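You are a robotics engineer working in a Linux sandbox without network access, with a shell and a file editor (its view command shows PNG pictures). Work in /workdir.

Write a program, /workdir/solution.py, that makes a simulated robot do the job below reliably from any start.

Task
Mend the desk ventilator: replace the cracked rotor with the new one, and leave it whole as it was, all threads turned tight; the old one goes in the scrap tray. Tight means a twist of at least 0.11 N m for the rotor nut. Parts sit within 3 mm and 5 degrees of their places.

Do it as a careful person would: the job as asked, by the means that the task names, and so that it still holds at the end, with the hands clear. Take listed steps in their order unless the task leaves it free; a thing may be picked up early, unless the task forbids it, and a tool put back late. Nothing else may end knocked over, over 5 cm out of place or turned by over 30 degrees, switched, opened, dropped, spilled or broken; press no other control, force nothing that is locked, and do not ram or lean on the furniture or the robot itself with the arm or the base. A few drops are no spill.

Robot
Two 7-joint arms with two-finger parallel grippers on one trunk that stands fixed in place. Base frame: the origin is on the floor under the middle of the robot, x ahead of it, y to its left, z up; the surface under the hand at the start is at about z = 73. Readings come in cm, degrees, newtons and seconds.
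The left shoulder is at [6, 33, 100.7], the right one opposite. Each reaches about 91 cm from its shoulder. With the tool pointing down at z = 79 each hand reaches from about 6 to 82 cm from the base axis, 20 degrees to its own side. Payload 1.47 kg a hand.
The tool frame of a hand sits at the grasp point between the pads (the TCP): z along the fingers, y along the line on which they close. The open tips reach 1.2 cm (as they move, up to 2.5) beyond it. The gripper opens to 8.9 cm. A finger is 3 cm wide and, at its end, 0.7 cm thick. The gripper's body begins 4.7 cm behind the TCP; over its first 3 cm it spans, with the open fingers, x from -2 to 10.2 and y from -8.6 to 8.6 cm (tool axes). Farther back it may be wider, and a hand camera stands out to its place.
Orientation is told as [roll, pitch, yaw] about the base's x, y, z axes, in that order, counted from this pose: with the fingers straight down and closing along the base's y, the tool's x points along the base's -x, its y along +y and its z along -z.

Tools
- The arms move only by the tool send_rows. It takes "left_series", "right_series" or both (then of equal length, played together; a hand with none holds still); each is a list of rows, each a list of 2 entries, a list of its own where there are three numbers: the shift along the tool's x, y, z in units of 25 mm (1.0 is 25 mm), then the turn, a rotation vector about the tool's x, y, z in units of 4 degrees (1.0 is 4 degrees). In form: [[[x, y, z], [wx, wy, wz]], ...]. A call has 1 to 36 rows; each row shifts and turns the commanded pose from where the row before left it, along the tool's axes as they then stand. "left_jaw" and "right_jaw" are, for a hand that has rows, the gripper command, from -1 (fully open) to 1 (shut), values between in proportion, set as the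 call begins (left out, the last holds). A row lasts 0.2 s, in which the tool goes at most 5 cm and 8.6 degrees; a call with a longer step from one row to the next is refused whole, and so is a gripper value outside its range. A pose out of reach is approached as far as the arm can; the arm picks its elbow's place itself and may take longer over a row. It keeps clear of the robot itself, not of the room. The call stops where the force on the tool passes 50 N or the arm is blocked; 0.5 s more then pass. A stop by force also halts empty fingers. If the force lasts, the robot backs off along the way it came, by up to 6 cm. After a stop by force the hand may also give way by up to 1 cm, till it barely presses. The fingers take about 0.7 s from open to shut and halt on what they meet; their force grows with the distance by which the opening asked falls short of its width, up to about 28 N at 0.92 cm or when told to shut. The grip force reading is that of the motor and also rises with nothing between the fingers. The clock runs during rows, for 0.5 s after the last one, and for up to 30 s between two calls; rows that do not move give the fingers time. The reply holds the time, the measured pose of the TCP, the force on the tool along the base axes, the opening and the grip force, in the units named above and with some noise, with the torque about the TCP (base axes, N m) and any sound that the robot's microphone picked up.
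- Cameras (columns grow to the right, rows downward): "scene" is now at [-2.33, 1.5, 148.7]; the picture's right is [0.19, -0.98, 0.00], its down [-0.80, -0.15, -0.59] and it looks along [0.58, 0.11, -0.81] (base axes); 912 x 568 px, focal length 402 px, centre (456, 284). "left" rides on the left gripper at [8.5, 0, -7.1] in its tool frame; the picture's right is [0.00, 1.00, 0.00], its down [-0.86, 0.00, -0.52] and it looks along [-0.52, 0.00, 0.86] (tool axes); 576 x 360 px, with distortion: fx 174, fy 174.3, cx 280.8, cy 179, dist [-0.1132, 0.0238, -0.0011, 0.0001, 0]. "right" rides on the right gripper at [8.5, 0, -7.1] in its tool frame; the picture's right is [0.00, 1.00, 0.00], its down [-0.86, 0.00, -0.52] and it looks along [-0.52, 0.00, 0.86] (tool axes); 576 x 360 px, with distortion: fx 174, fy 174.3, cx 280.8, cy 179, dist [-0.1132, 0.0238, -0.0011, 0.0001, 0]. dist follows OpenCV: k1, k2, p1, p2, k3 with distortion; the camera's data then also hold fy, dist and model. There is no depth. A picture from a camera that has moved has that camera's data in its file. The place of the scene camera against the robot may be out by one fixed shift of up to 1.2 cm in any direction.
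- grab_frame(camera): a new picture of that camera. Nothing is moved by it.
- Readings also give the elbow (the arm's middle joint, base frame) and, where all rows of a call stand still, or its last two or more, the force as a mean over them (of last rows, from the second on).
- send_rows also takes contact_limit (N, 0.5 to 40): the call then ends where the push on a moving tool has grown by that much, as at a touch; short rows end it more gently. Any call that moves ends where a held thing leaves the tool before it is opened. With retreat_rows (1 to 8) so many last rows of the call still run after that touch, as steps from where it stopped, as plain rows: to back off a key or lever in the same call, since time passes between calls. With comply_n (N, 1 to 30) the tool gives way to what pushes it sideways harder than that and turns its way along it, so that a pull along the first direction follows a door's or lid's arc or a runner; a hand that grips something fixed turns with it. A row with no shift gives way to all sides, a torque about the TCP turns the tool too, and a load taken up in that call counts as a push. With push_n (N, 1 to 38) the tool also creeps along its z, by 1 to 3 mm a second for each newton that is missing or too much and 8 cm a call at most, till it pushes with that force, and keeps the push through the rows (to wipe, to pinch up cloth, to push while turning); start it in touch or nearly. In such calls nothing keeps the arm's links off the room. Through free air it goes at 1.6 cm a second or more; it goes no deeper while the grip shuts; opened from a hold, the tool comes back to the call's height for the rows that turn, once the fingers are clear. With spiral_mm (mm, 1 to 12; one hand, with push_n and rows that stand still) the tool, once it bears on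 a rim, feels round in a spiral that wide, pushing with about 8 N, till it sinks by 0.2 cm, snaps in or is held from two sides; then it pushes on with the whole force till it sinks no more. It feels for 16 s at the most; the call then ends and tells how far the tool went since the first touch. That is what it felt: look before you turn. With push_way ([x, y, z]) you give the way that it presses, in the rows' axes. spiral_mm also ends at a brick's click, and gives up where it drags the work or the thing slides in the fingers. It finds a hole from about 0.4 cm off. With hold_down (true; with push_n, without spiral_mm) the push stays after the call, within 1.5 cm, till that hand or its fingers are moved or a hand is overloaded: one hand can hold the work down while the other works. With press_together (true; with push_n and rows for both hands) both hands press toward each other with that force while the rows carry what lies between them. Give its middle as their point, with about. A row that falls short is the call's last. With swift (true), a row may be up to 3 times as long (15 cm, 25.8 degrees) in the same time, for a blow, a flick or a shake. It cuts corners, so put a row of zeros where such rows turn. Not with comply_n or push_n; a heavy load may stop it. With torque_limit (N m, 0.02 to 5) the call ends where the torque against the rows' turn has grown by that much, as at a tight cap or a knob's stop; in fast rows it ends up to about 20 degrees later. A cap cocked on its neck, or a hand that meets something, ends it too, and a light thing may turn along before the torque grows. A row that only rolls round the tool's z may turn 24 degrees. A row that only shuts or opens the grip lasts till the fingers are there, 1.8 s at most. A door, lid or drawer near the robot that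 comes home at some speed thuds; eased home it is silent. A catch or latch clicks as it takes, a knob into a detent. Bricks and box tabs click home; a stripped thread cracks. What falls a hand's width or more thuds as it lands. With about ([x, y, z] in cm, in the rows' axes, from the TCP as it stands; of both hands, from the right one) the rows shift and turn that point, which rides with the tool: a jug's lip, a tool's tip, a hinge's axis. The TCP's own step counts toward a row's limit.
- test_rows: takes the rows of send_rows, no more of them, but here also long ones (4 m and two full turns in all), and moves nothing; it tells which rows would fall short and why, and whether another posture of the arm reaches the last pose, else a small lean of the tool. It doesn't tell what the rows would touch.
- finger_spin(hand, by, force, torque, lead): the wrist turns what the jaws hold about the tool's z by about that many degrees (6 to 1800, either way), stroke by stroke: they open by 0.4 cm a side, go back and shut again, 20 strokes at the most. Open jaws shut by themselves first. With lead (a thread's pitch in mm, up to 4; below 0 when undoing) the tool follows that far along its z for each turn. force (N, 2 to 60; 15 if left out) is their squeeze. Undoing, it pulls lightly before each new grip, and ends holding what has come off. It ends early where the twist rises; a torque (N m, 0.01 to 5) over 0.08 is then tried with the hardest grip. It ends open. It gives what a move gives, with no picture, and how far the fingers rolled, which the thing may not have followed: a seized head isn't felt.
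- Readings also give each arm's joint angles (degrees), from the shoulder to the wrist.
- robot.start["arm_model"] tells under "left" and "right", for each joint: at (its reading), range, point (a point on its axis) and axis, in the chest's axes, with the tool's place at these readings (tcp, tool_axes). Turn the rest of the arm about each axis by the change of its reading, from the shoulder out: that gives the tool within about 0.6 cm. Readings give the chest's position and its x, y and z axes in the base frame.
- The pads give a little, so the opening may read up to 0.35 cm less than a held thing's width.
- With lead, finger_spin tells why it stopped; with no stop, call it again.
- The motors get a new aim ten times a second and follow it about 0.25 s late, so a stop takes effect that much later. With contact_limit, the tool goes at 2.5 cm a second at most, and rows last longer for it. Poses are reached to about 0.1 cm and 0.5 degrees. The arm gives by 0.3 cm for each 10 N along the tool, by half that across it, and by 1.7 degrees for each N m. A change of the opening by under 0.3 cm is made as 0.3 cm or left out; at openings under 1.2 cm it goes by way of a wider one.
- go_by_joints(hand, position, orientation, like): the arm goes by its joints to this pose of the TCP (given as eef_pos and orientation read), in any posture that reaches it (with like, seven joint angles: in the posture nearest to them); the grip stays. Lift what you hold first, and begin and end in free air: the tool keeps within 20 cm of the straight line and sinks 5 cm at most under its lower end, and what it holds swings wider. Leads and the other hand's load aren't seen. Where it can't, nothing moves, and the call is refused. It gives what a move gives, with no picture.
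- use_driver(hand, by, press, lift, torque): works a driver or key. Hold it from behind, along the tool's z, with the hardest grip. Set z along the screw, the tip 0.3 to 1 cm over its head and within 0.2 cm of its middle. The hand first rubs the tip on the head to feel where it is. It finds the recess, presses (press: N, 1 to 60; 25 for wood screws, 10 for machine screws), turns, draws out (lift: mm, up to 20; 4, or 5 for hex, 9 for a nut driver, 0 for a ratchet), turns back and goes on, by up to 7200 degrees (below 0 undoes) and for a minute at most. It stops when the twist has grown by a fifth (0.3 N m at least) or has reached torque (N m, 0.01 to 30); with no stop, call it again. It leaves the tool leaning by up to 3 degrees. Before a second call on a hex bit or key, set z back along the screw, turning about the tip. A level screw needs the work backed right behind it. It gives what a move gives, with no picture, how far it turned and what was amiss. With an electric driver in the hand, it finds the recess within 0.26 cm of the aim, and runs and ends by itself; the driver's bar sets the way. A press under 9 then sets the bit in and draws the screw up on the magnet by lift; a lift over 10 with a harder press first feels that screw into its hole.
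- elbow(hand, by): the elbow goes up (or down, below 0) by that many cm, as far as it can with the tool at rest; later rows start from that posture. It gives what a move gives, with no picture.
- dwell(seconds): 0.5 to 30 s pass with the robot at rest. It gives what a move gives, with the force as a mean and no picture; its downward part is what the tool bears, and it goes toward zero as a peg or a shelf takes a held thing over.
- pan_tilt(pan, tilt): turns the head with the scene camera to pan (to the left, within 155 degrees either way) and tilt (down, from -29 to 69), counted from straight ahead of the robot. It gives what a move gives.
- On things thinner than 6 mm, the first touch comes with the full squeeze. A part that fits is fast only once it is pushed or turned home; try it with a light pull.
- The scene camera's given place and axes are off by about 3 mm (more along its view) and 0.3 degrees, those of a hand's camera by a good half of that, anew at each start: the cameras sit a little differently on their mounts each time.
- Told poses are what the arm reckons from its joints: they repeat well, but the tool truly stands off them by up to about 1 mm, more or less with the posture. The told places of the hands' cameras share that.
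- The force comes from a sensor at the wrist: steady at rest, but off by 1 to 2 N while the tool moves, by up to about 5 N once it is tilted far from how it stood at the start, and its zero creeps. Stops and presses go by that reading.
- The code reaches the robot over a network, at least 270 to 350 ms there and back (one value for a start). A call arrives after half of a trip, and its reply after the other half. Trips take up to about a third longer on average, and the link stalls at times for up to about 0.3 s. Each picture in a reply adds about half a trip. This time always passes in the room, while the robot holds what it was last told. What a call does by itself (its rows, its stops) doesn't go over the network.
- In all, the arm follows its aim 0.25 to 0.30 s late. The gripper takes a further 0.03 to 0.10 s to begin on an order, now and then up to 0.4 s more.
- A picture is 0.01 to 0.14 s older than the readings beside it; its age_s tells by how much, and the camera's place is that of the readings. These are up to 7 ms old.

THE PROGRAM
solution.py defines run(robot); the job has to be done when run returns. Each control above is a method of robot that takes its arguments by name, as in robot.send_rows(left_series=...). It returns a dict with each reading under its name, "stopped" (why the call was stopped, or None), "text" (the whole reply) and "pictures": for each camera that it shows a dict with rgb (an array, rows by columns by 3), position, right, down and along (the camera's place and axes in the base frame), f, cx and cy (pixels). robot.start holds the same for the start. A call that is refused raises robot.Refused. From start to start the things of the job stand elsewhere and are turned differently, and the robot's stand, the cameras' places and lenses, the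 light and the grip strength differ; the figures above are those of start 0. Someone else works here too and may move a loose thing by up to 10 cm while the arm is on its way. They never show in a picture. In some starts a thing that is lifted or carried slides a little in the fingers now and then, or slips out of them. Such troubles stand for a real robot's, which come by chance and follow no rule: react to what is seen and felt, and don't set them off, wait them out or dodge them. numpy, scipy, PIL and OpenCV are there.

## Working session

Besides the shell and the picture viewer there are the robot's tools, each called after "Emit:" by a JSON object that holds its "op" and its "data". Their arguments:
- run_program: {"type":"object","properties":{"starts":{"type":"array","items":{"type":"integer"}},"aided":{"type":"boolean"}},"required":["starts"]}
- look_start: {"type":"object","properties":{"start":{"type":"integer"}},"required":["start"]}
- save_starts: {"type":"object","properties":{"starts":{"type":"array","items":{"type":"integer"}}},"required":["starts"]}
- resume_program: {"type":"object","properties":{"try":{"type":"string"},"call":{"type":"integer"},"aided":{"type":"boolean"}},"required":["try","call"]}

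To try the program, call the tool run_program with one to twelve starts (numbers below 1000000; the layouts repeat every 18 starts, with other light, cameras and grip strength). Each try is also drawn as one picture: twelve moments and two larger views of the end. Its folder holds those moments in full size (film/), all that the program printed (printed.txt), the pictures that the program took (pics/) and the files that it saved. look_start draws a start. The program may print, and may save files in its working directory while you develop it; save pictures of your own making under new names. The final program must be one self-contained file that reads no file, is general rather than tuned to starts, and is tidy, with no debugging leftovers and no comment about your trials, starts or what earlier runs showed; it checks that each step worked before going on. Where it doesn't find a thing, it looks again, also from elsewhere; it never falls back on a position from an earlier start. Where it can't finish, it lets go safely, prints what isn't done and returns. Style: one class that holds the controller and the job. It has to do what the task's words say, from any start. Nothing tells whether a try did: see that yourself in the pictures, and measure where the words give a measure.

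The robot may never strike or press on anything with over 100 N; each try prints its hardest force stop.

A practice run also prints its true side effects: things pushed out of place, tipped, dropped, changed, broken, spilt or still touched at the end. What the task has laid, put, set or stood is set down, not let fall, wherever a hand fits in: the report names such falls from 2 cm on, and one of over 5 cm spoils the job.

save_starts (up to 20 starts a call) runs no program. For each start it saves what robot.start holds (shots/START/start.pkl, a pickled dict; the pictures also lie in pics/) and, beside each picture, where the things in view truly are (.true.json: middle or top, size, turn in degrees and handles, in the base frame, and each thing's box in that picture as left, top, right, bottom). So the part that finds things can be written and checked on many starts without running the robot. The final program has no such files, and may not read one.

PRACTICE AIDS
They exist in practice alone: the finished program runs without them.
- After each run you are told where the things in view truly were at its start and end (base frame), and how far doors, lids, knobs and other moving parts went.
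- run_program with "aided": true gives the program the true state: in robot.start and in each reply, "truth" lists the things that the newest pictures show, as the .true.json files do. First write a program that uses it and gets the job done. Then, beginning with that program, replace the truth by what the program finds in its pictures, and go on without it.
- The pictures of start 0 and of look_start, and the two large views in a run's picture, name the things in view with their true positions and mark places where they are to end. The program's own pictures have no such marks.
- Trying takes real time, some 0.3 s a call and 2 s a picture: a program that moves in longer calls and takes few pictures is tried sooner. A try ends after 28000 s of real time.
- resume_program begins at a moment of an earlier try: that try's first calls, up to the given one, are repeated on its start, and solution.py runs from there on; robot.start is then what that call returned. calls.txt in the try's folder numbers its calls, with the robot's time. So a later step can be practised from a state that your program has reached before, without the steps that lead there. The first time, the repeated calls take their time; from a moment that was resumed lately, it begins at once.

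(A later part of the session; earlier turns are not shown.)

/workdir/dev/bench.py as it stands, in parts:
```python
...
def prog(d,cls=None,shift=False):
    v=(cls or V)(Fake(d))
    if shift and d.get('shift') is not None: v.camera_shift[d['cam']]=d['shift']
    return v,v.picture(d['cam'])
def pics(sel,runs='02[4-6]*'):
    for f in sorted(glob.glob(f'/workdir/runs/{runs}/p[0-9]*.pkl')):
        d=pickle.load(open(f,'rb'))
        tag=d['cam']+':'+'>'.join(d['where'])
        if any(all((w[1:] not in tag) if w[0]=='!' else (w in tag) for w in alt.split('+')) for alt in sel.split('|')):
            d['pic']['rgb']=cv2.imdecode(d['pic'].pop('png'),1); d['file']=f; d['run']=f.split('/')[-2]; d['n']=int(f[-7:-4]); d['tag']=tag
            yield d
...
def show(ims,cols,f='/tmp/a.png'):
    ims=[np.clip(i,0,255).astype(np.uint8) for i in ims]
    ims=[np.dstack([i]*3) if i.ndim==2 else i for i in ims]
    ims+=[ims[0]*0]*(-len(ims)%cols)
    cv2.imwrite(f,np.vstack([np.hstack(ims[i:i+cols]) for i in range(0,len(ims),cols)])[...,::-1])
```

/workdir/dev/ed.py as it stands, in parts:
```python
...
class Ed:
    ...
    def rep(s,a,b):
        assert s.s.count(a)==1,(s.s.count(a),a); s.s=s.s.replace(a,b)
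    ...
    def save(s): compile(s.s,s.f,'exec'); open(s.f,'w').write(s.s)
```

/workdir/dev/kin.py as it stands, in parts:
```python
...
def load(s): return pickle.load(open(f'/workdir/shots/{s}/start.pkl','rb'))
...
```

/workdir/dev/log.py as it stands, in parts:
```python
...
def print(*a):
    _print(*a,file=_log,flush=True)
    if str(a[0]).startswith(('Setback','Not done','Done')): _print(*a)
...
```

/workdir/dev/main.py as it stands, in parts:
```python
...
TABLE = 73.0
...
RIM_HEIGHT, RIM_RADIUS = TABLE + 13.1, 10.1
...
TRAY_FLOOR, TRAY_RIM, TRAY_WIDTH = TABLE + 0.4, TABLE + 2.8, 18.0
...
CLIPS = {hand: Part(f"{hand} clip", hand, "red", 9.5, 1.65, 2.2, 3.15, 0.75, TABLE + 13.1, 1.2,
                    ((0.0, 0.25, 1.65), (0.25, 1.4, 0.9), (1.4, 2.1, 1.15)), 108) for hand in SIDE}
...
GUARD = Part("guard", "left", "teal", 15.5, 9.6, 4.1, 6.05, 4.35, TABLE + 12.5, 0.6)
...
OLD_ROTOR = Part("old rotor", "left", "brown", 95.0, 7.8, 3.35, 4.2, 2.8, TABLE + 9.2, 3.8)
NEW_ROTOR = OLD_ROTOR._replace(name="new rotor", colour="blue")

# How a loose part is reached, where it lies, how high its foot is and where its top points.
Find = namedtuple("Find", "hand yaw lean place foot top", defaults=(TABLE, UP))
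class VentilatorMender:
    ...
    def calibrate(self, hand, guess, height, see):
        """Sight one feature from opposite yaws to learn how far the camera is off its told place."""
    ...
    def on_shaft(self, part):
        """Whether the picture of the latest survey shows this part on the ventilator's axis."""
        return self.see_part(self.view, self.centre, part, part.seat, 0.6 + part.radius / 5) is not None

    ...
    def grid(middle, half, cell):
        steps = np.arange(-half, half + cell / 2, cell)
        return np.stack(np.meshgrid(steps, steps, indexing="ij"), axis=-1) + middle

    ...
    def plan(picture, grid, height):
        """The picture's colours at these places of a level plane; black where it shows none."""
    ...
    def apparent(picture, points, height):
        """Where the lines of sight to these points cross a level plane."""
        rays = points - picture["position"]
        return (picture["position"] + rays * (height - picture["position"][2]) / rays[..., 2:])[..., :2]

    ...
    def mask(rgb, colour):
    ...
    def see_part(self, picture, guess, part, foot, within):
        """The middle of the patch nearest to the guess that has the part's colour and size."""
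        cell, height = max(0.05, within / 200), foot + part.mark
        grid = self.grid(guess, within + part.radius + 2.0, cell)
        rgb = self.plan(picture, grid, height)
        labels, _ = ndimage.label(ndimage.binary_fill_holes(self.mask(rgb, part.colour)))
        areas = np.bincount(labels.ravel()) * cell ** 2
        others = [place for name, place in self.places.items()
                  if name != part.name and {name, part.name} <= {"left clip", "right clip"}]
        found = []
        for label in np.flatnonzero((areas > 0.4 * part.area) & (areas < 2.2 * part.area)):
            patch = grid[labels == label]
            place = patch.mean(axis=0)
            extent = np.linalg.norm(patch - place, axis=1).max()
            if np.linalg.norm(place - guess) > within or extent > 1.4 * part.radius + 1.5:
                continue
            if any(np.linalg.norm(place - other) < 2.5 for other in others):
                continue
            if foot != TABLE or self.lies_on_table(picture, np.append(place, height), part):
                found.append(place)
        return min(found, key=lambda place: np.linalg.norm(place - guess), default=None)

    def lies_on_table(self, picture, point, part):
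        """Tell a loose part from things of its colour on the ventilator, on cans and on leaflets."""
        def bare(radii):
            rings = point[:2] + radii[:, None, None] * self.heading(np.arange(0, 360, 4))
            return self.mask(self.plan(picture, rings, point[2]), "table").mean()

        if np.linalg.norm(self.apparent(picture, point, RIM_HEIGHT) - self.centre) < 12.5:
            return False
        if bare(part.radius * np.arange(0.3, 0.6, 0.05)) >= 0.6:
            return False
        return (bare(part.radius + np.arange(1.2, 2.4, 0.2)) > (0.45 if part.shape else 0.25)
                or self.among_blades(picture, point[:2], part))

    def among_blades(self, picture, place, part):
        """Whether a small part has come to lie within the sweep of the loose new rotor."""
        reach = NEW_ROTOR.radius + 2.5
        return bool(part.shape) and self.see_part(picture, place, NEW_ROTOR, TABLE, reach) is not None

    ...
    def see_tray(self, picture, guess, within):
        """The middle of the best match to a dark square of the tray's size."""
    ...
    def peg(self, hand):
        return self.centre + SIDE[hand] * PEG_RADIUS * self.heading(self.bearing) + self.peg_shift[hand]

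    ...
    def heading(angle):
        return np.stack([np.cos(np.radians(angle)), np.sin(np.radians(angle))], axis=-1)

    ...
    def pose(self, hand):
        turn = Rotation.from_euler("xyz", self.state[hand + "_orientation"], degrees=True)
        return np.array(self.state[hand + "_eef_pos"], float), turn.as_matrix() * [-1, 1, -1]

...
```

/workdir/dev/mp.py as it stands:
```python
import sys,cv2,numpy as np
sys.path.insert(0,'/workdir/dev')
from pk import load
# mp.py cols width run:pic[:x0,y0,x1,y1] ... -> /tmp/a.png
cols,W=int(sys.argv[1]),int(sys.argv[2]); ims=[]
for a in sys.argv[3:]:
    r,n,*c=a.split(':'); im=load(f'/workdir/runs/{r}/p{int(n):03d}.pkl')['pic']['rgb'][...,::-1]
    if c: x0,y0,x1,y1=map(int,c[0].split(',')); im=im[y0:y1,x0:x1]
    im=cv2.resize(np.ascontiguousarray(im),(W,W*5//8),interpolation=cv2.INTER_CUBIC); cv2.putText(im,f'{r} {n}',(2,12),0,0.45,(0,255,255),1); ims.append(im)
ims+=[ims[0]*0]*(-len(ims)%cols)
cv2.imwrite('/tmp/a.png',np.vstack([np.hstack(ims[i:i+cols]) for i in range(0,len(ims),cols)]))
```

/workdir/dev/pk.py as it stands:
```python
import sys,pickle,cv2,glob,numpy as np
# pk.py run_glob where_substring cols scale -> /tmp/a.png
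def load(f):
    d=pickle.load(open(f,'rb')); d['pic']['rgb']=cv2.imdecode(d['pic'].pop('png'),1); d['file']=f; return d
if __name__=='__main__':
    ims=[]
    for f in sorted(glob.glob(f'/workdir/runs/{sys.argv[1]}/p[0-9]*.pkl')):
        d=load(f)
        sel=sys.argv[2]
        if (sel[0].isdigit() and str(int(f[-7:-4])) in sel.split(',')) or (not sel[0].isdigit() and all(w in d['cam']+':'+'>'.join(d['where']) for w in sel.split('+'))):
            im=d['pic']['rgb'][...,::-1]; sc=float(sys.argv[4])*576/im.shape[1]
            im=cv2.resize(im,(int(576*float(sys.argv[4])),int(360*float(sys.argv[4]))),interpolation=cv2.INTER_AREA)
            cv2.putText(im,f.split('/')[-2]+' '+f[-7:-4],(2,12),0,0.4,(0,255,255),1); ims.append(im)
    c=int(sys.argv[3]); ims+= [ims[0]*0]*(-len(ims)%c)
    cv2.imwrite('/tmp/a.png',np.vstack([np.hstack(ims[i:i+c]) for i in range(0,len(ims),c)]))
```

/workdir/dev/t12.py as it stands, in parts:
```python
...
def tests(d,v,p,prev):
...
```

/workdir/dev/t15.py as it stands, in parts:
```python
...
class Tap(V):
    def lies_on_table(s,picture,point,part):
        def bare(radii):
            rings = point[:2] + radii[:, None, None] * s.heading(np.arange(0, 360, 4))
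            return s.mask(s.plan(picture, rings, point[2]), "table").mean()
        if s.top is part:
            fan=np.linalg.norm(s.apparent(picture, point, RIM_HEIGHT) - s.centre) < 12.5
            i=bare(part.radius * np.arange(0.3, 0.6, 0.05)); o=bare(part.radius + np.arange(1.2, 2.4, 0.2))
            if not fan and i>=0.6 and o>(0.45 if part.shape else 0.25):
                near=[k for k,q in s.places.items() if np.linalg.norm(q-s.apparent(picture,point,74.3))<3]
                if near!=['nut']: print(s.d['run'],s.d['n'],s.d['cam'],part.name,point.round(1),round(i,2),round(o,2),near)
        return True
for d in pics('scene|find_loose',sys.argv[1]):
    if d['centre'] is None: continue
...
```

View /tmp/a.png

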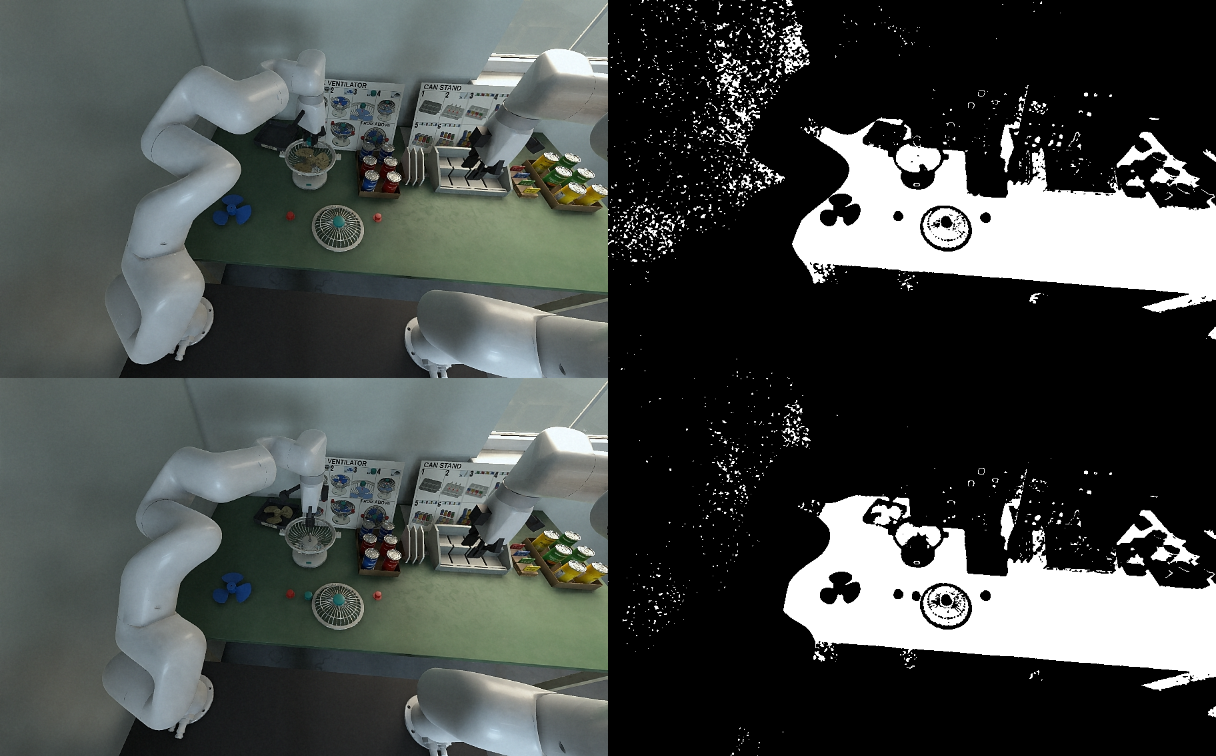

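```bash
cd /workdir/dev && cat ed.py && python - <<'EOF'
from ed import Ed
e=Ed()
e.rep('''NEW_ROTOR = OLD_ROTOR._replace(name="new rotor", colour="blue")
''','''NEW_ROTOR = OLD_ROTOR._replace(name="new rotor", colour="blue")
LOOKALIKE = {"left clip": CLIPS["right"], "right clip": CLIPS["left"], "nut": GUARD}
''')
e.rep('''        others = [place for name, place in self.places.items()
                  if name != part.name and {name, part.name} <= {"left clip", "right clip"}]
''','''        twin = LOOKALIKE.get(part.name)
''')
e.rep('''            if any(np.linalg.norm(place - other) < 2.5 for other in others):
''','''            if twin and np.linalg.norm(place - self.places.get(twin.name, np.inf)) < twin.mark + 1.75:
''')
e.rep('''        def bare(radii):
            rings = point[:2] + radii[:, None, None] * self.heading(np.arange(0, 360, 4))
            return self.mask(self.plan(picture, rings, point[2]), "table").mean()

        if np.linalg.norm(self.apparent(picture, point, RIM_HEIGHT) - self.centre) < 12.5:
            return False
        if bare(part.radius * np.arange(0.3, 0.6, 0.05)) >= 0.6:
            return False
        return (bare(part.radius + np.arange(1.2, 2.4, 0.2)) > (0.45 if part.shape else 0.25)
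                or self.among_blades(picture, point[:2], part))
''','''        if np.linalg.norm(self.apparent(picture, point, RIM_HEIGHT) - self.centre) < 12.5:
            return False
        radii = part.radius + np.arange(1.2, 2.4, 0.2)
        rings = point[:2] + radii[:, None, None] * self.heading(np.arange(0, 360, 4))
        bare = self.mask(self.plan(picture, rings, point[2]), "table").mean()
        return bare > (0.45 if part.shape else 0.25) or self.among_blades(picture, point[:2], part)
''')
e.save()
EOF
(timeout 560 python t12.py '053_*' 5 > /tmp/o1 2>&1 & timeout 560 python t12.py '033_*' 6 > /tmp/o2 2>&1 & wait); cat /tmp/o1 /tmp/o2
```

```text
import re
class Ed:
    def __init__(s,f='/workdir/dev/main.py'): s.f=f; s.s=open(f).read()
    def rep(s,a,b):
        assert s.s.count(a)==1,(s.s.count(a),a); s.s=s.s.replace(a,b)
    def method(s,name,new):
        m=re.search(r'(    @\w+\n)?    def %s\(.*?(?=\n    (def |@|# ---)|\n\ndef run)'%name,s.s,re.S)
        assert m,name
        s.s=s.s[:m.start()]+new.strip('\n')+'\n'+s.s[m.end():] if new else s.s[:m.start()]+s.s[m.end()+1:]
    def save(s): compile(s.s,s.f,'exec'); open(s.f,'w').write(s.s)
053_start29 7 seated right clip [ 59. -13.] None [1.03, 1.36, 1.06, 1.05, 3.37, -0.59]
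053_start30 61 scene right clip [ 40.4 -18.5] None [0.36, 1.42, 1.0, 0.85, 5.99, -0.21]
053_start33 20 tray scene [87.7 22. ] None [0.78, 0.67, 0.96, 1.02, 3.23, -0.2]
053_start33 32 shaft fit_nut new rotor [1.] [0.] [0.85, 1.2, 0.9, 0.94, 5.85, 0.73]
{'seated right clip': (1, 112), 'tray scene': (1, 56), 'shaft fit_nut new rotor': (1, 52), 'scene right clip': (1, 26)}
033_start20 31 shaft fit_nut new rotor [0.] [1.] [1.18, 0.96, 1.02, 1.11, 2.73, 0.89]
033_start22 36 lie nut [0.8 0.6 0. ] [0. 0. 1.] [0.7, 1.5, 0.89, 1.1, 4.23, 0.57]
033_start25 32 lie nut [0. 0. 1.] [0.9 0.3 0. ] [0.53, 0.62, 0.92, 0.93, 1.08, -0.45]
033_start26 2 lug None [8.5] [0.57, 0.68, 1.08, 0.85, 4.58, 0.03]
033_start26 32 lie nut [0.9 0.3 0. ] [-0.3  0.9  0. ] [0.52, 0.91, 0.88, 1.11, 2.15, -0.11]
033_start27 31 shaft fit_nut new rotor [1.] [0.] [1.14, 1.0, 0.89, 0.95, 2.69, 0.93]
033_start34 23 in tray [74.8 26.4] [74.  28.1] [0.61, 0.65, 0.96, 1.01, 5.46, -0.92]
{'lug': (1, 340), 'in tray': (1, 40), 'shaft fit_nut new rotor': (2, 40), 'lie nut': (3, 28)}
```

```bash
cd /workdir/dev && python - <<'EOF'
from bench import *
for r,ns in (('033_start22',(35,36)),('033_start25',(31,32)),('033_start26',(2,3,31,32)),('033_start27',(30,31)),('053_start33',(31,32)),('053_start29',(7,)),('053_start30',(61,))):
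    for d in pics(':',r):
        if d['n'] in ns: print(r,d['n'],d['tag'],d['state']['left_eef_pos'])
EOF
python mp.py 3 480 033_start26:2 033_start26:32 033_start22:36 033_start25:32 053_start29:7 053_start30:61 053_start33:32 033_start34:23 033_start27:31
```

```text
033_start22 35 left:fit_nut>pick_up>find_loose>examine>sight>measure [37.3, 15.89, 82.5]
033_start22 36 left:fit_nut>pick_up>find_loose>examine>sight>measure [38.0, 16.46, 82.67]
033_start25 31 left:fit_nut>pick_up>find_loose>examine>sight>measure [32.99, 11.7, 82.58]
033_start25 32 left:fit_nut>pick_up>find_loose>examine>sight>measure [34.01, 12.17, 82.57]
033_start26 2 left:find_ventilator>survey>measure [58.04, -2.79, 94.38]
033_start26 3 left:find_ventilator>survey>measure [59.1, -1.86, 94.36]
033_start26 31 left:fit_nut>pick_up>find_loose>examine>sight>measure [33.08, 8.98, 82.77]
033_start26 32 left:fit_nut>pick_up>find_loose>examine>sight>measure [33.57, 10.04, 82.68]
033_start27 30 left:fit_nut>pick_up>find_loose>examine>sight>measure [38.34, 11.3, 82.71]
033_start27 31 left:fit_nut>survey>measure [58.94, -1.99, 94.34]
053_start33 31 left:fit_nut>pick_up>make_ready>find_loose>find_loose>examine>inspect>sight>measure [42.42, 1.91, 82.49]
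053_start33 32 left:fit_nut>survey>measure [63.89, 3.0, 94.4]
053_start29 7 right:find_ventilator>calibrate>measure [43.89, 22.01, 103.84]
053_start30 61 scene:fit_clip>pick_up>make_ready>find_loose>find_loose>look_around>scene [40.02, -19.52, 80.12]
```

View /tmp/a.png

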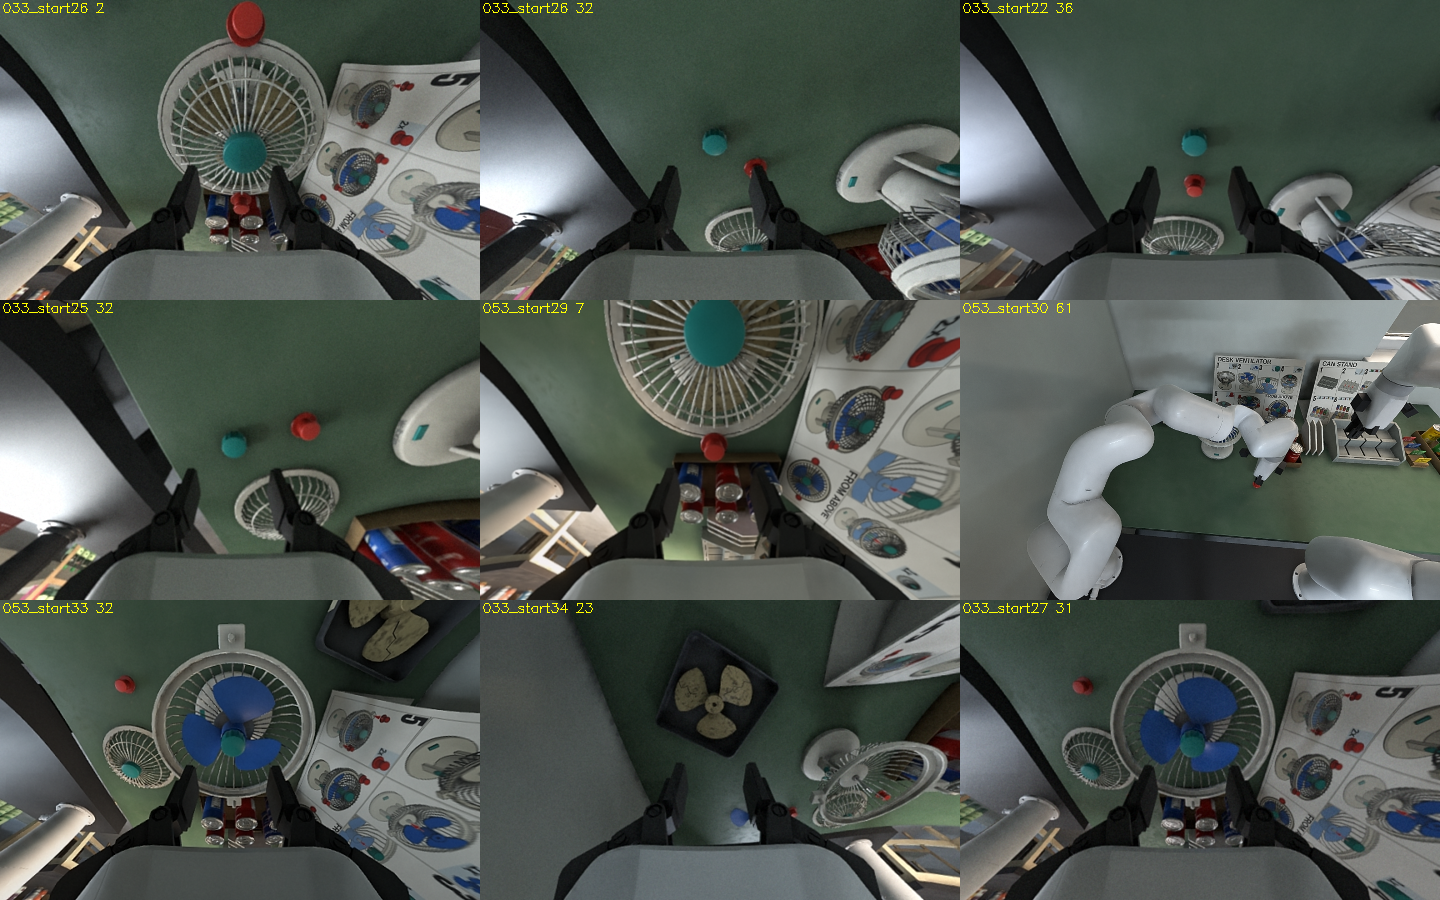

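```bash
cd /workdir/dev && sed -n '/^def tests/,/^rng=/p' t12.py | head -n -1 > /tmp/tests.py && cat > t17.py <<'EOF'
from bench import *
from main import *
import collections
exec(open('/tmp/tests.py').read())
OFF=[(a*m,b*m) for m in (float(x) for x in sys.argv[3].split(',')) for a,b in((1,0),(-1,0),(0,1),(0,-1),(.7,-.7),(-.7,.7))]
N=collections.Counter(); B=collections.defaultdict(list); tray=None
for d in pics(sys.argv[2],sys.argv[1]):
    if d['centre'] is None: continue
    d['tray']=tray; v,p=prog(d,shift=True); ref=dict(tests(d,v,p,None))
    if ref.get('tray scene') is not None: tray=ref['tray scene']
    for o in OFF:
        q=dict(p,rgb=p['rgb']*np.float32(np.exp([o[0],0,o[1]]))); got=dict(tests(d,v,q,None))
        for k,a in ref.items():
            b=got.get(k); N[k]+=1/len(OFF)
            if (a is None)!=(b is None) or a is not None and np.linalg.norm(a-b)>(0.15 if k.startswith(('measure','seated','lug')) else 0.8):
                B[k,tuple(np.round(o,2).tolist())].append(d['run'][9:]+':'+str(d['n'])+('!' if a is None else '-' if b is None else '~'))
for k in sorted(B): print(k,len(B[k]),'/',round(N[k[0]]),' '.join(B[k][:6]))
EOF
(timeout 570 python t17.py '053_*' ':' 0.1 > /tmp/o1 2>&1 & timeout 570 python t17.py '033_*' ':' 0.1 > /tmp/o2 2>&1 & wait); cat /tmp/o1; echo; cat /tmp/o2
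```

```text
('chart', (-0.1, 0.0)) 1 / 58 39:18~
('in tray', (-0.1, 0.0)) 3 / 39 31:21~ 36:22- 37:41-
('in tray', (-0.07, 0.07)) 11 / 39 28:47~ 29:23- 30:27~ 31:21- 32:22~ 33:22-
('in tray', (0.0, 0.1)) 3 / 39 31:21~ 36:22- 37:41~
('measure guard', (0.0, 0.1)) 1 / 12 29:42~
('seated guard', (0.0, 0.1)) 2 / 23 36:38~ 39:38~
('shaft fit_nut new rotor', (-0.07, 0.07)) 2 / 26 32:33~ 39:32~
('shaft fit_nut new rotor', (0.0, -0.1)) 3 / 26 28:61~ 31:39~ 40:33~
('shaft fit_nut new rotor', (0.0, 0.1)) 3 / 26 29:33~ 32:33~ 39:32~
('shaft fit_nut new rotor', (0.07, -0.07)) 2 / 26 31:39~ 40:33~
('shaft scrap_old_rotor old rotor', (-0.07, 0.07)) 5 / 19 29:20~ 30:24~ 31:18~ 32:19~ 40:19~
('shaft scrap_old_rotor old rotor', (0.0, -0.1)) 6 / 19 29:20~ 41:19~ 41:38~ 41:70~ 41:111~ 41:124~
('shaft scrap_old_rotor old rotor', (0.07, -0.07)) 11 / 19 29:20~ 33:19~ 40:19~ 41:19~ 41:38~ 41:55~
('shaft scrap_old_rotor old rotor', (0.1, 0.0)) 7 / 19 29:20~ 41:19~ 41:38~ 41:70~ 41:85~ 41:111~
('shaft unscrew_nut old rotor', (-0.07, 0.07)) 1 / 14 28:19~
('tray scene', (0.0, -0.1)) 1 / 28 33:20-
('tray scene', (0.1, 0.0)) 2 / 28 33:20~ 41:73~

('chart', (0.0, 0.1)) 1 / 49 23:14~
('chart', (0.1, 0.0)) 1 / 49 23:14~
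('in tray', (-0.1, 0.0)) 2 / 20 23:23~ 26:22~
('in tray', (-0.07, 0.07)) 9 / 20 19:22~ 20:21~ 21:21- 22:22- 23:23~ 25:22~
('in tray', (0.0, 0.1)) 2 / 20 23:23~ 26:22~
('scene guard', (-0.07, 0.07)) 4 / 21 24:19~ 24:22~ 24:25~ 24:28~
('scene guard', (0.0, 0.1)) 4 / 21 24:19- 24:22- 24:25- 24:28-
('scene right clip', (-0.1, 0.0)) 1 / 13 34:49-
('shaft fit_nut new rotor', (-0.07, 0.07)) 1 / 20 20:31~
('shaft fit_nut new rotor', (0.0, -0.1)) 2 / 20 27:31~ 34:33~
('shaft fit_nut new rotor', (0.0, 0.1)) 3 / 20 20:31~ 21:31~ 23:34~
('shaft fit_nut new rotor', (0.07, -0.07)) 2 / 20 27:31~ 34:33~
('shaft fit_nut new rotor', (0.1, 0.0)) 1 / 20 27:31~
('shaft scrap_old_rotor old rotor', (-0.07, 0.07)) 4 / 10 19:19~ 21:18~ 22:19~ 27:18~
```

```bash
cd /workdir/dev && cat > t18.py <<'EOF'
from bench import *
from main import *
out=[]; tray=None
for d in pics('scrap_old_rotor|fit_new_rotor+survey',sys.argv[1]):
    if d.get('centre') is None: continue
    v,p=prog(d,shift=True); v.centre=d['centre']; w=d['where']
    if 'survey' in w:
        kind='shaft' if 'old rotor' not in d['places'] else 'bare' if w[0]=='fit_new_rotor' else None
        if kind: out.append((d['run'],d['n'],kind,v.plan(p,v.grid(v.centre,12,0.05),OLD_ROTOR.seat+2.8)))
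    elif 'look_into_tray' in w and tray is not None:
        t=v.see_tray(p,tray,11.)
        if t is not None: out.append((d['run'],d['n'],'empty' if 'find_tray' in w else 'tray',v.plan(p,v.grid(t,12,0.05),TRAY_FLOOR+2.8)))
    elif 'find_tray' in w:
        t=v.see_tray(p,v.centre+(5,15),35.)
        if t is not None: tray=t
pickle.dump([(*o[:3],np.float16(o[3])) for o in out],open('/tmp/rot_%s.pkl'%sys.argv[2],'wb')); print(len(out))
EOF
(python t18.py '053_*' a; python t18.py '047_*' c) & (python t18.py '033_*' b; python t18.py '03[4-7]_*' d) ; wait
cat > t19.py <<'EOF'
from bench import *
D=sum((pickle.load(open(f'/tmp/rot_{k}.pkl','rb')) for k in 'abcd'),[])
seen=set(); ims=[]
for r,n,k,x in D:
    if k in('shaft','tray') and (r[4:],k) not in seen and len(ims)<48:
        seen.add((r[4:],k)); x=np.float32(x); m=V.mask(x,'brown')
        a=cv2.resize(x*1.5,(160,160),interpolation=cv2.INTER_AREA); cv2.putText(a,r[9:],(2,12),0,0.45,(255,255,0),1)
        cs,_=cv2.findContours(cv2.resize(np.uint8(m),(160,160)),cv2.RETR_LIST,1); cv2.drawContours(a,cs,-1,(255,0,255),1); ims.append(a)
show(ims,8)
EOF
python t19.py
```

```text
51
45
81
101
```

View /tmp/a.png

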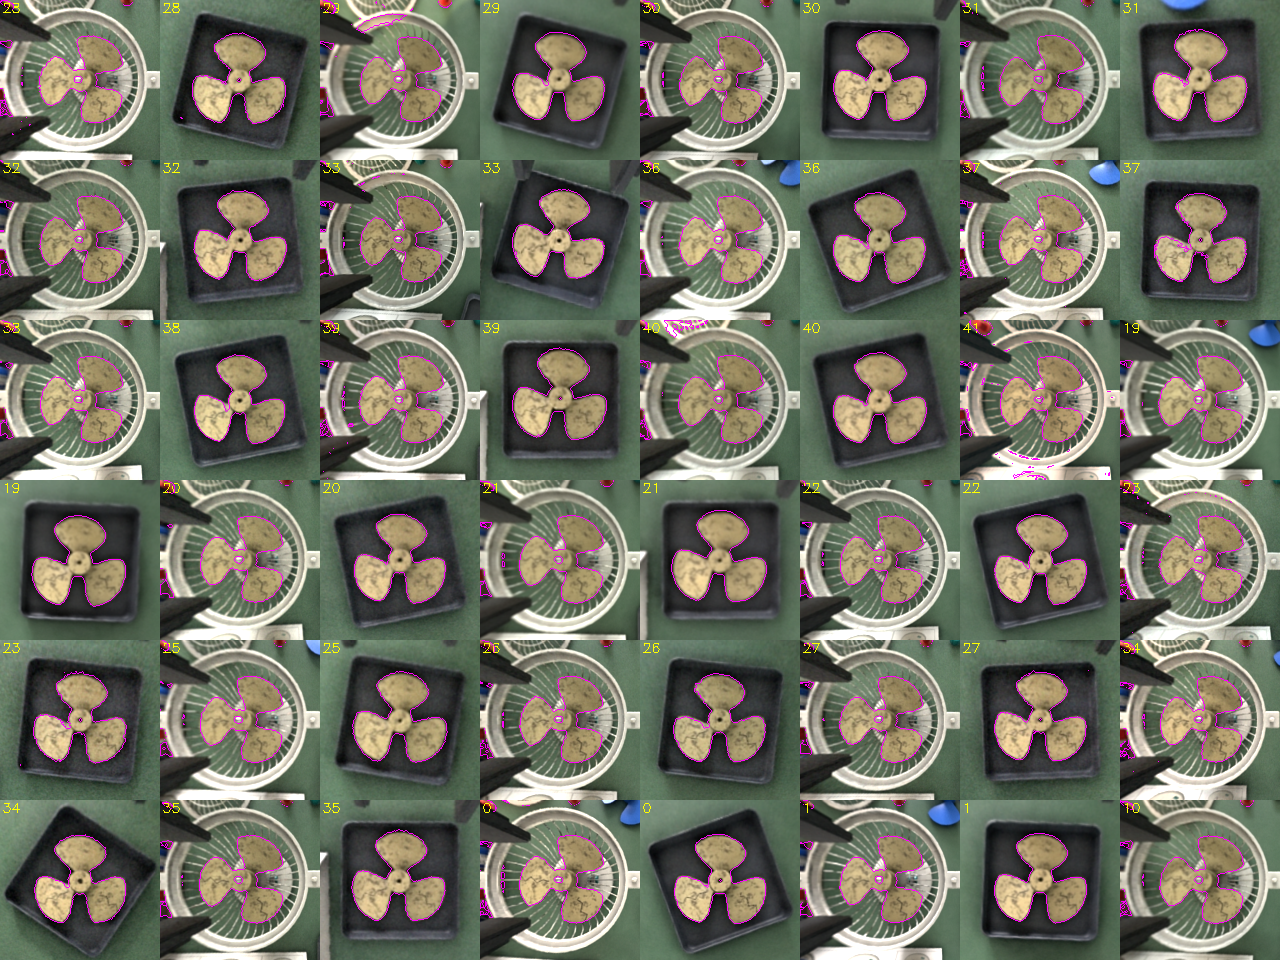

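```bash
cd /workdir/dev && cat > t20.py <<'EOF'
from bench import *
D=sum((pickle.load(open(f'/tmp/rot_{k}.pkl','rb')) for k in 'abcd'),[])
R=np.linalg.norm(V.grid((0,0),12,0.05),axis=-1)
def L(x): return np.moveaxis(np.log(cv2.blur(x,(3,3))+8),-1,0)
st={}
for r,n,k,x in D:
    x=np.float32(x); a,g,b=L(x)
    if k in('shaft','tray'): m=cv2.erode(np.uint8(V.mask(x,'brown')&(R<8)),np.ones((9,9)))>0
    elif k=='bare': m=(x.min(-1)>80)&(R<8)&(b-a<0.2)
    else: m=R<7
    if m.sum()>100: st.setdefault(k,[]).append([np.median((a-b)[m]),np.median((a-g)[m]),np.median((g-b)[m]),np.median(x[m][:,1])])
for k,v in st.items(): print(k,len(v),'r-b, r-g, g-b, G'); print(np.percentile(v,[0,50,100],axis=0).round(2).T.tolist())
masks={'rb':lambda a,g,b:(a-b>0.25)&(a-g>-0.08)&(a-g<0.25),'gb':lambda a,g,b:(g-b>0.19)&(a-g>-0.07)&(a-g<0.25),'y':lambda a,g,b:((a+g)/2-b>0.22)&(a-g>-0.08)&(a-g<0.25)}
for name,f in masks.items():
    for o in(-0.12,-0.07,0,0.07,0.12):
        c={}
        for r,n,k,x in D:
            c.setdefault(k,[]).append(f(*L(np.float32(x)*np.float32(np.exp([o,0,-o]))))[R<7.8].mean())
        print(name,o,{k:np.percentile(v,[0,5,50,95,100]).round(2).tolist() for k,v in c.items() if k!='empty'})
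EOF
python t20.py
```

```text
shaft 48 r-b, r-g, g-b, G
[[0.38, 0.42, 0.45], [0.07, 0.1, 0.14], [0.3, 0.31, 0.33], [89.38, 96.44, 113.69]]
empty 70 r-b, r-g, g-b, G
[[-0.09, -0.05, 0.12], [-0.05, -0.02, 0.04], [-0.07, -0.03, 0.1], [48.5, 54.05, 59.59]]
tray 40 r-b, r-g, g-b, G
[[0.36, 0.39, 0.43], [0.08, 0.11, 0.13], [0.27, 0.29, 0.31], [100.5, 106.94, 118.31]]
bare 120 r-b, r-g, g-b, G
[[0.03, 0.08, 0.12], [-0.03, 0.0, 0.04], [0.05, 0.07, 0.11], [101.44, 113.31, 134.5]]
rb -0.12 {'shaft': [0.0, 0.0, 0.01, 0.06, 0.07], 'tray': [0.0, 0.0, 0.01, 0.04, 0.06], 'bare': [0.0, 0.0, 0.0, 0.0, 0.0]}
rb -0.07 {'shaft': [0.21, 0.31, 0.38, 0.43, 0.43], 'tray': [0.16, 0.18, 0.35, 0.44, 0.47], 'bare': [0.0, 0.0, 0.0, 0.0, 0.0]}
rb 0 {'shaft': [0.47, 0.48, 0.49, 0.5, 0.51], 'tray': [0.54, 0.55, 0.58, 0.61, 0.61], 'bare': [0.0, 0.0, 0.0, 0.0, 0.0]}
rb 0.07 {'shaft': [0.52, 0.54, 0.56, 0.65, 0.66], 'tray': [0.57, 0.59, 0.61, 0.64, 0.65], 'bare': [0.0, 0.0, 0.01, 0.15, 0.25]}
rb 0.12 {'shaft': [0.63, 0.67, 0.86, 0.93, 0.95], 'tray': [0.43, 0.47, 0.62, 0.68, 0.68], 'bare': [0.12, 0.16, 0.26, 0.86, 0.9]}
gb -0.12 {'shaft': [0.2, 0.26, 0.31, 0.37, 0.38], 'tray': [0.08, 0.1, 0.19, 0.26, 0.28], 'bare': [0.0, 0.0, 0.0, 0.0, 0.0]}
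gb -0.07 {'shaft': [0.42, 0.45, 0.46, 0.48, 0.49], 'tray': [0.36, 0.39, 0.45, 0.5, 0.52], 'bare': [0.0, 0.0, 0.0, 0.0, 0.0]}
gb 0 {'shaft': [0.49, 0.49, 0.51, 0.52, 0.53], 'tray': [0.54, 0.55, 0.57, 0.61, 0.61], 'bare': [0.0, 0.0, 0.0, 0.0, 0.02]}
gb 0.07 {'shaft': [0.61, 0.63, 0.67, 0.71, 0.72], 'tray': [0.57, 0.58, 0.6, 0.63, 0.63], 'bare': [0.05, 0.05, 0.1, 0.27, 0.32]}
gb 0.12 {'shaft': [0.62, 0.73, 0.85, 0.9, 0.92], 'tray': [0.42, 0.46, 0.6, 0.65, 0.65], 'bare': [0.18, 0.2, 0.28, 0.76, 0.81]}
y -0.12 {'shaft': [0.0, 0.02, 0.11, 0.17, 0.21], 'tray': [0.0, 0.02, 0.05, 0.11, 0.12], 'bare': [0.0, 0.0, 0.0, 0.0, 0.0]}
y -0.07 {'shaft': [0.37, 0.39, 0.43, 0.44, 0.45], 'tray': [0.26, 0.32, 0.4, 0.47, 0.48], 'bare': [0.0, 0.0, 0.0, 0.0, 0.0]}
y 0 {'shaft': [0.48, 0.48, 0.5, 0.51, 0.52], 'tray': [0.54, 0.55, 0.57, 0.61, 0.61], 'bare': [0.0, 0.0, 0.0, 0.0, 0.0]}
y 0.07 {'shaft': [0.54, 0.55, 0.62, 0.66, 0.68], 'tray': [0.57, 0.58, 0.61, 0.63, 0.64], 'bare': [0.0, 0.0, 0.02, 0.15, 0.25]}
y 0.12 {'shaft': [0.71, 0.78, 0.92, 0.96, 0.97], 'tray': [0.43, 0.46, 0.61, 0.66, 0.66], 'bare': [0.24, 0.25, 0.34, 0.92, 0.96]}
```

```bash
cd /workdir/dev && cat > t21.py <<'EOF'
from bench import *
from main import *
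ims=[]; seen={}
for g in('053_*','033_*'):
  for d in pics('right+calibrate|right+take_clip_off>sight',g):
    k=d['run']; seen[k]=seen.get(k,0)+1
    if seen[k]>2: continue
    v,p=prog(d,shift=True); c=CLIPS['right']; x=v.plan(p,v.grid(v.pose('right')[0][:2],5,0.05),c.seat+c.mark)
    a=cv2.resize(x*1.5,(160,160),interpolation=cv2.INTER_AREA); cv2.putText(a,k[9:],(2,12),0,0.45,(255,255,0),1)
    l=np.log(cv2.blur(x,(3,3))+8)
    for t,col in((0.4,(255,255,0)),(0.5,(0,255,255))):
        cs,_=cv2.findContours(cv2.resize(np.uint8(l[...,0]-l[...,1]>t),(160,160)),cv2.RETR_LIST,1); cv2.drawContours(a,cs,-1,col,1)
    ims.append(a)
show(ims[:48],8)
EOF
python t21.py
```

```text
(no output)
```

View /tmp/a.png

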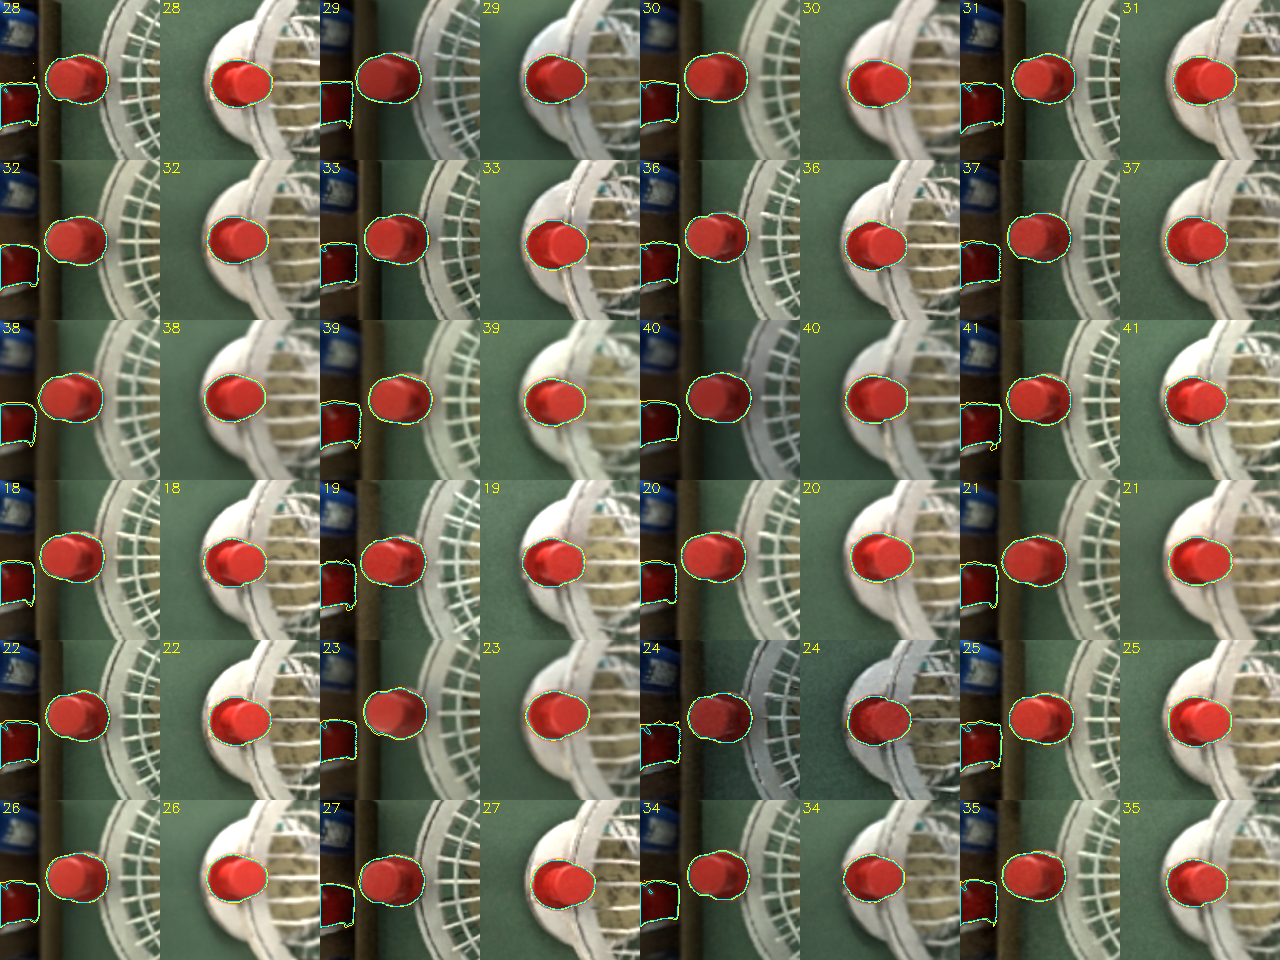

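```bash
cd /workdir/dev && python - <<'EOF'
from ed import Ed
e=Ed()
e.rep('''        self.calibrate("right", self.peg("right"), clip.seat + clip.mark,
                       partial(self.see_part, part=clip, foot=clip.seat, within=2.5))
''','''        see_clip = partial(self.see_part, part=clip, foot=clip.seat, within=2.5)
        self.calibrate("right", self.peg("right"), clip.seat + 2.8, see_clip)   # high, to see it against the table
''')
e.rep('''        rgb = self.plan(picture, grid, height)
        labels, _ = ndimage.label(ndimage.binary_fill_holes(self.mask(rgb, part.colour)))
''','''        coloured = np.float32(self.mask(self.plan(picture, grid, height), part.colour))
        smoothed = cv2.GaussianBlur(coloured, (0, 0), part.radius / 30 / cell) > 0.5
        labels, _ = ndimage.label(ndimage.binary_fill_holes(smoothed))
''')
e.rep('''        on_shaft = self.on_shaft(OLD_ROTOR)
''','''        on_shaft = OLD_ROTOR.name not in self.places or self.on_shaft(OLD_ROTOR)
''')
e.save()
EOF
(timeout 570 python t17.py '053_*' ':' 0.1 > /tmp/o1 2>&1 & timeout 570 python t17.py '033_*' ':' 0.1 > /tmp/o2 2>&1 & wait); cat /tmp/o1; echo; cat /tmp/o2
```

```text
('chart', (-0.1, 0.0)) 1 / 58 39:18~
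('in tray', (-0.1, 0.0)) 3 / 39 31:21~ 36:22~ 37:41~
('in tray', (-0.07, 0.07)) 11 / 39 28:47~ 29:23- 30:27~ 31:21- 32:22~ 33:22-
('in tray', (0.0, 0.1)) 3 / 39 31:21~ 36:22~ 37:41~
('measure guard', (0.0, 0.1)) 1 / 12 29:42~
('seated guard', (0.0, 0.1)) 2 / 23 36:38~ 39:38~
('shaft fit_nut new rotor', (-0.07, 0.07)) 4 / 26 28:61~ 31:39~ 33:32~ 40:33~
('shaft fit_nut new rotor', (0.0, -0.1)) 1 / 26 37:51~
('shaft fit_nut new rotor', (0.0, 0.1)) 4 / 26 28:61~ 31:39~ 33:32~ 40:33~
('shaft fit_nut new rotor', (0.07, -0.07)) 1 / 26 37:51~
('shaft scrap_old_rotor old rotor', (-0.07, 0.07)) 4 / 19 29:20~ 31:18~ 32:19~ 40:19~
('shaft scrap_old_rotor old rotor', (0.0, -0.1)) 1 / 19 29:20~
('shaft scrap_old_rotor old rotor', (0.07, -0.07)) 3 / 19 29:20~ 33:19~ 40:19~
('shaft scrap_old_rotor old rotor', (0.1, 0.0)) 1 / 19 29:20~
('shaft unscrew_nut old rotor', (-0.07, 0.07)) 1 / 14 28:19~
('tray scene', (0.0, -0.1)) 1 / 28 33:20-
('tray scene', (0.1, 0.0)) 2 / 28 33:20~ 41:73~

('chart', (0.0, 0.1)) 1 / 49 23:14~
('chart', (0.1, 0.0)) 1 / 49 23:14~
('in tray', (-0.1, 0.0)) 2 / 20 23:23~ 26:22~
('in tray', (-0.07, 0.07)) 9 / 20 19:22~ 20:21~ 21:21~ 22:22~ 23:23- 25:22~
('in tray', (0.0, 0.1)) 2 / 20 23:23~ 26:22~
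('scene guard', (-0.07, 0.07)) 4 / 21 24:19~ 24:22~ 24:25~ 24:28~
('scene guard', (0.0, 0.1)) 4 / 21 24:19- 24:22- 24:25- 24:28-
('scene right clip', (-0.1, 0.0)) 1 / 13 34:49-
('shaft fit_nut new rotor', (-0.07, 0.07)) 2 / 20 20:31~ 27:31~
('shaft fit_nut new rotor', (0.0, -0.1)) 1 / 20 34:33~
('shaft fit_nut new rotor', (0.0, 0.1)) 2 / 20 20:31~ 27:31~
('shaft fit_nut new rotor', (0.07, -0.07)) 1 / 20 34:33~
('shaft scrap_old_rotor old rotor', (-0.07, 0.07)) 2 / 10 21:18~ 27:18~
```

```bash
cd /workdir/dev && cat > t22.py <<'EOF'
from bench import *
from main import *
S={}
for g in('053_*','033_*','047_*'):
  for d in pics('scene|survey',g):
    if d['centre'] is None or d['n']>30: continue
    v,p=prog(d,shift=True); v.centre=d['centre']
    if 'guard' in d['places'] and d['cam']!='scene': continue
    foot=TABLE if 'guard' in d['places'] else GUARD.seat
    q=v.see_part(p,d['places'].get('guard',v.centre),GUARD,foot,2.)
    if q is None: continue
    x=np.log(v.plan(p,v.grid(q,1,0.1),foot+GUARD.mark)+8); m=np.median(x,axis=(0,1))
    S.setdefault((d['run'],d['cam']),[]).append([m[1]-m[0],m[2]-m[0],m[2]-m[1]])
for cam in('scene','left'):
    A=np.array([x for k,v in S.items() if k[1]==cam for x in v]); print(cam,np.percentile(A,[0,2,50,98,100],axis=0).round(2).T.tolist())
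print(sorted([(round(float(np.max(v,axis=0)[2]),2),k) for k,v in S.items()])[-6:])
print(sorted([(round(float(np.min(v,axis=0)[0]),2),k) for k,v in S.items()])[:6])
EOF
python t22.py; python mp.py 2 700 033_start24:19 053_start33:20
```

```text
scene [[0.82, 0.85, 0.98, 1.22, 1.25], [0.78, 0.81, 0.97, 1.18, 1.22], [-0.05, -0.05, -0.02, 0.03, 0.05]]
left [[0.84, 0.86, 0.99, 1.12, 1.14], [0.79, 0.8, 0.94, 1.08, 1.11], [-0.08, -0.07, -0.05, -0.03, -0.02]]
[(0.01, ('047_start4', 'scene')), (0.01, ('053_start33', 'scene')), (0.03, ('053_start29', 'scene')), (0.05, ('033_start24', 'scene')), (0.05, ('047_start5', 'scene')), (0.05, ('053_start40', 'scene'))]
[(0.82, ('047_start3', 'scene')), (0.84, ('033_start23', 'left')), (0.84, ('047_start3', 'left')), (0.86, ('047_start15', 'scene')), (0.86, ('053_start32', 'left')), (0.87, ('033_start23', 'scene'))]
```

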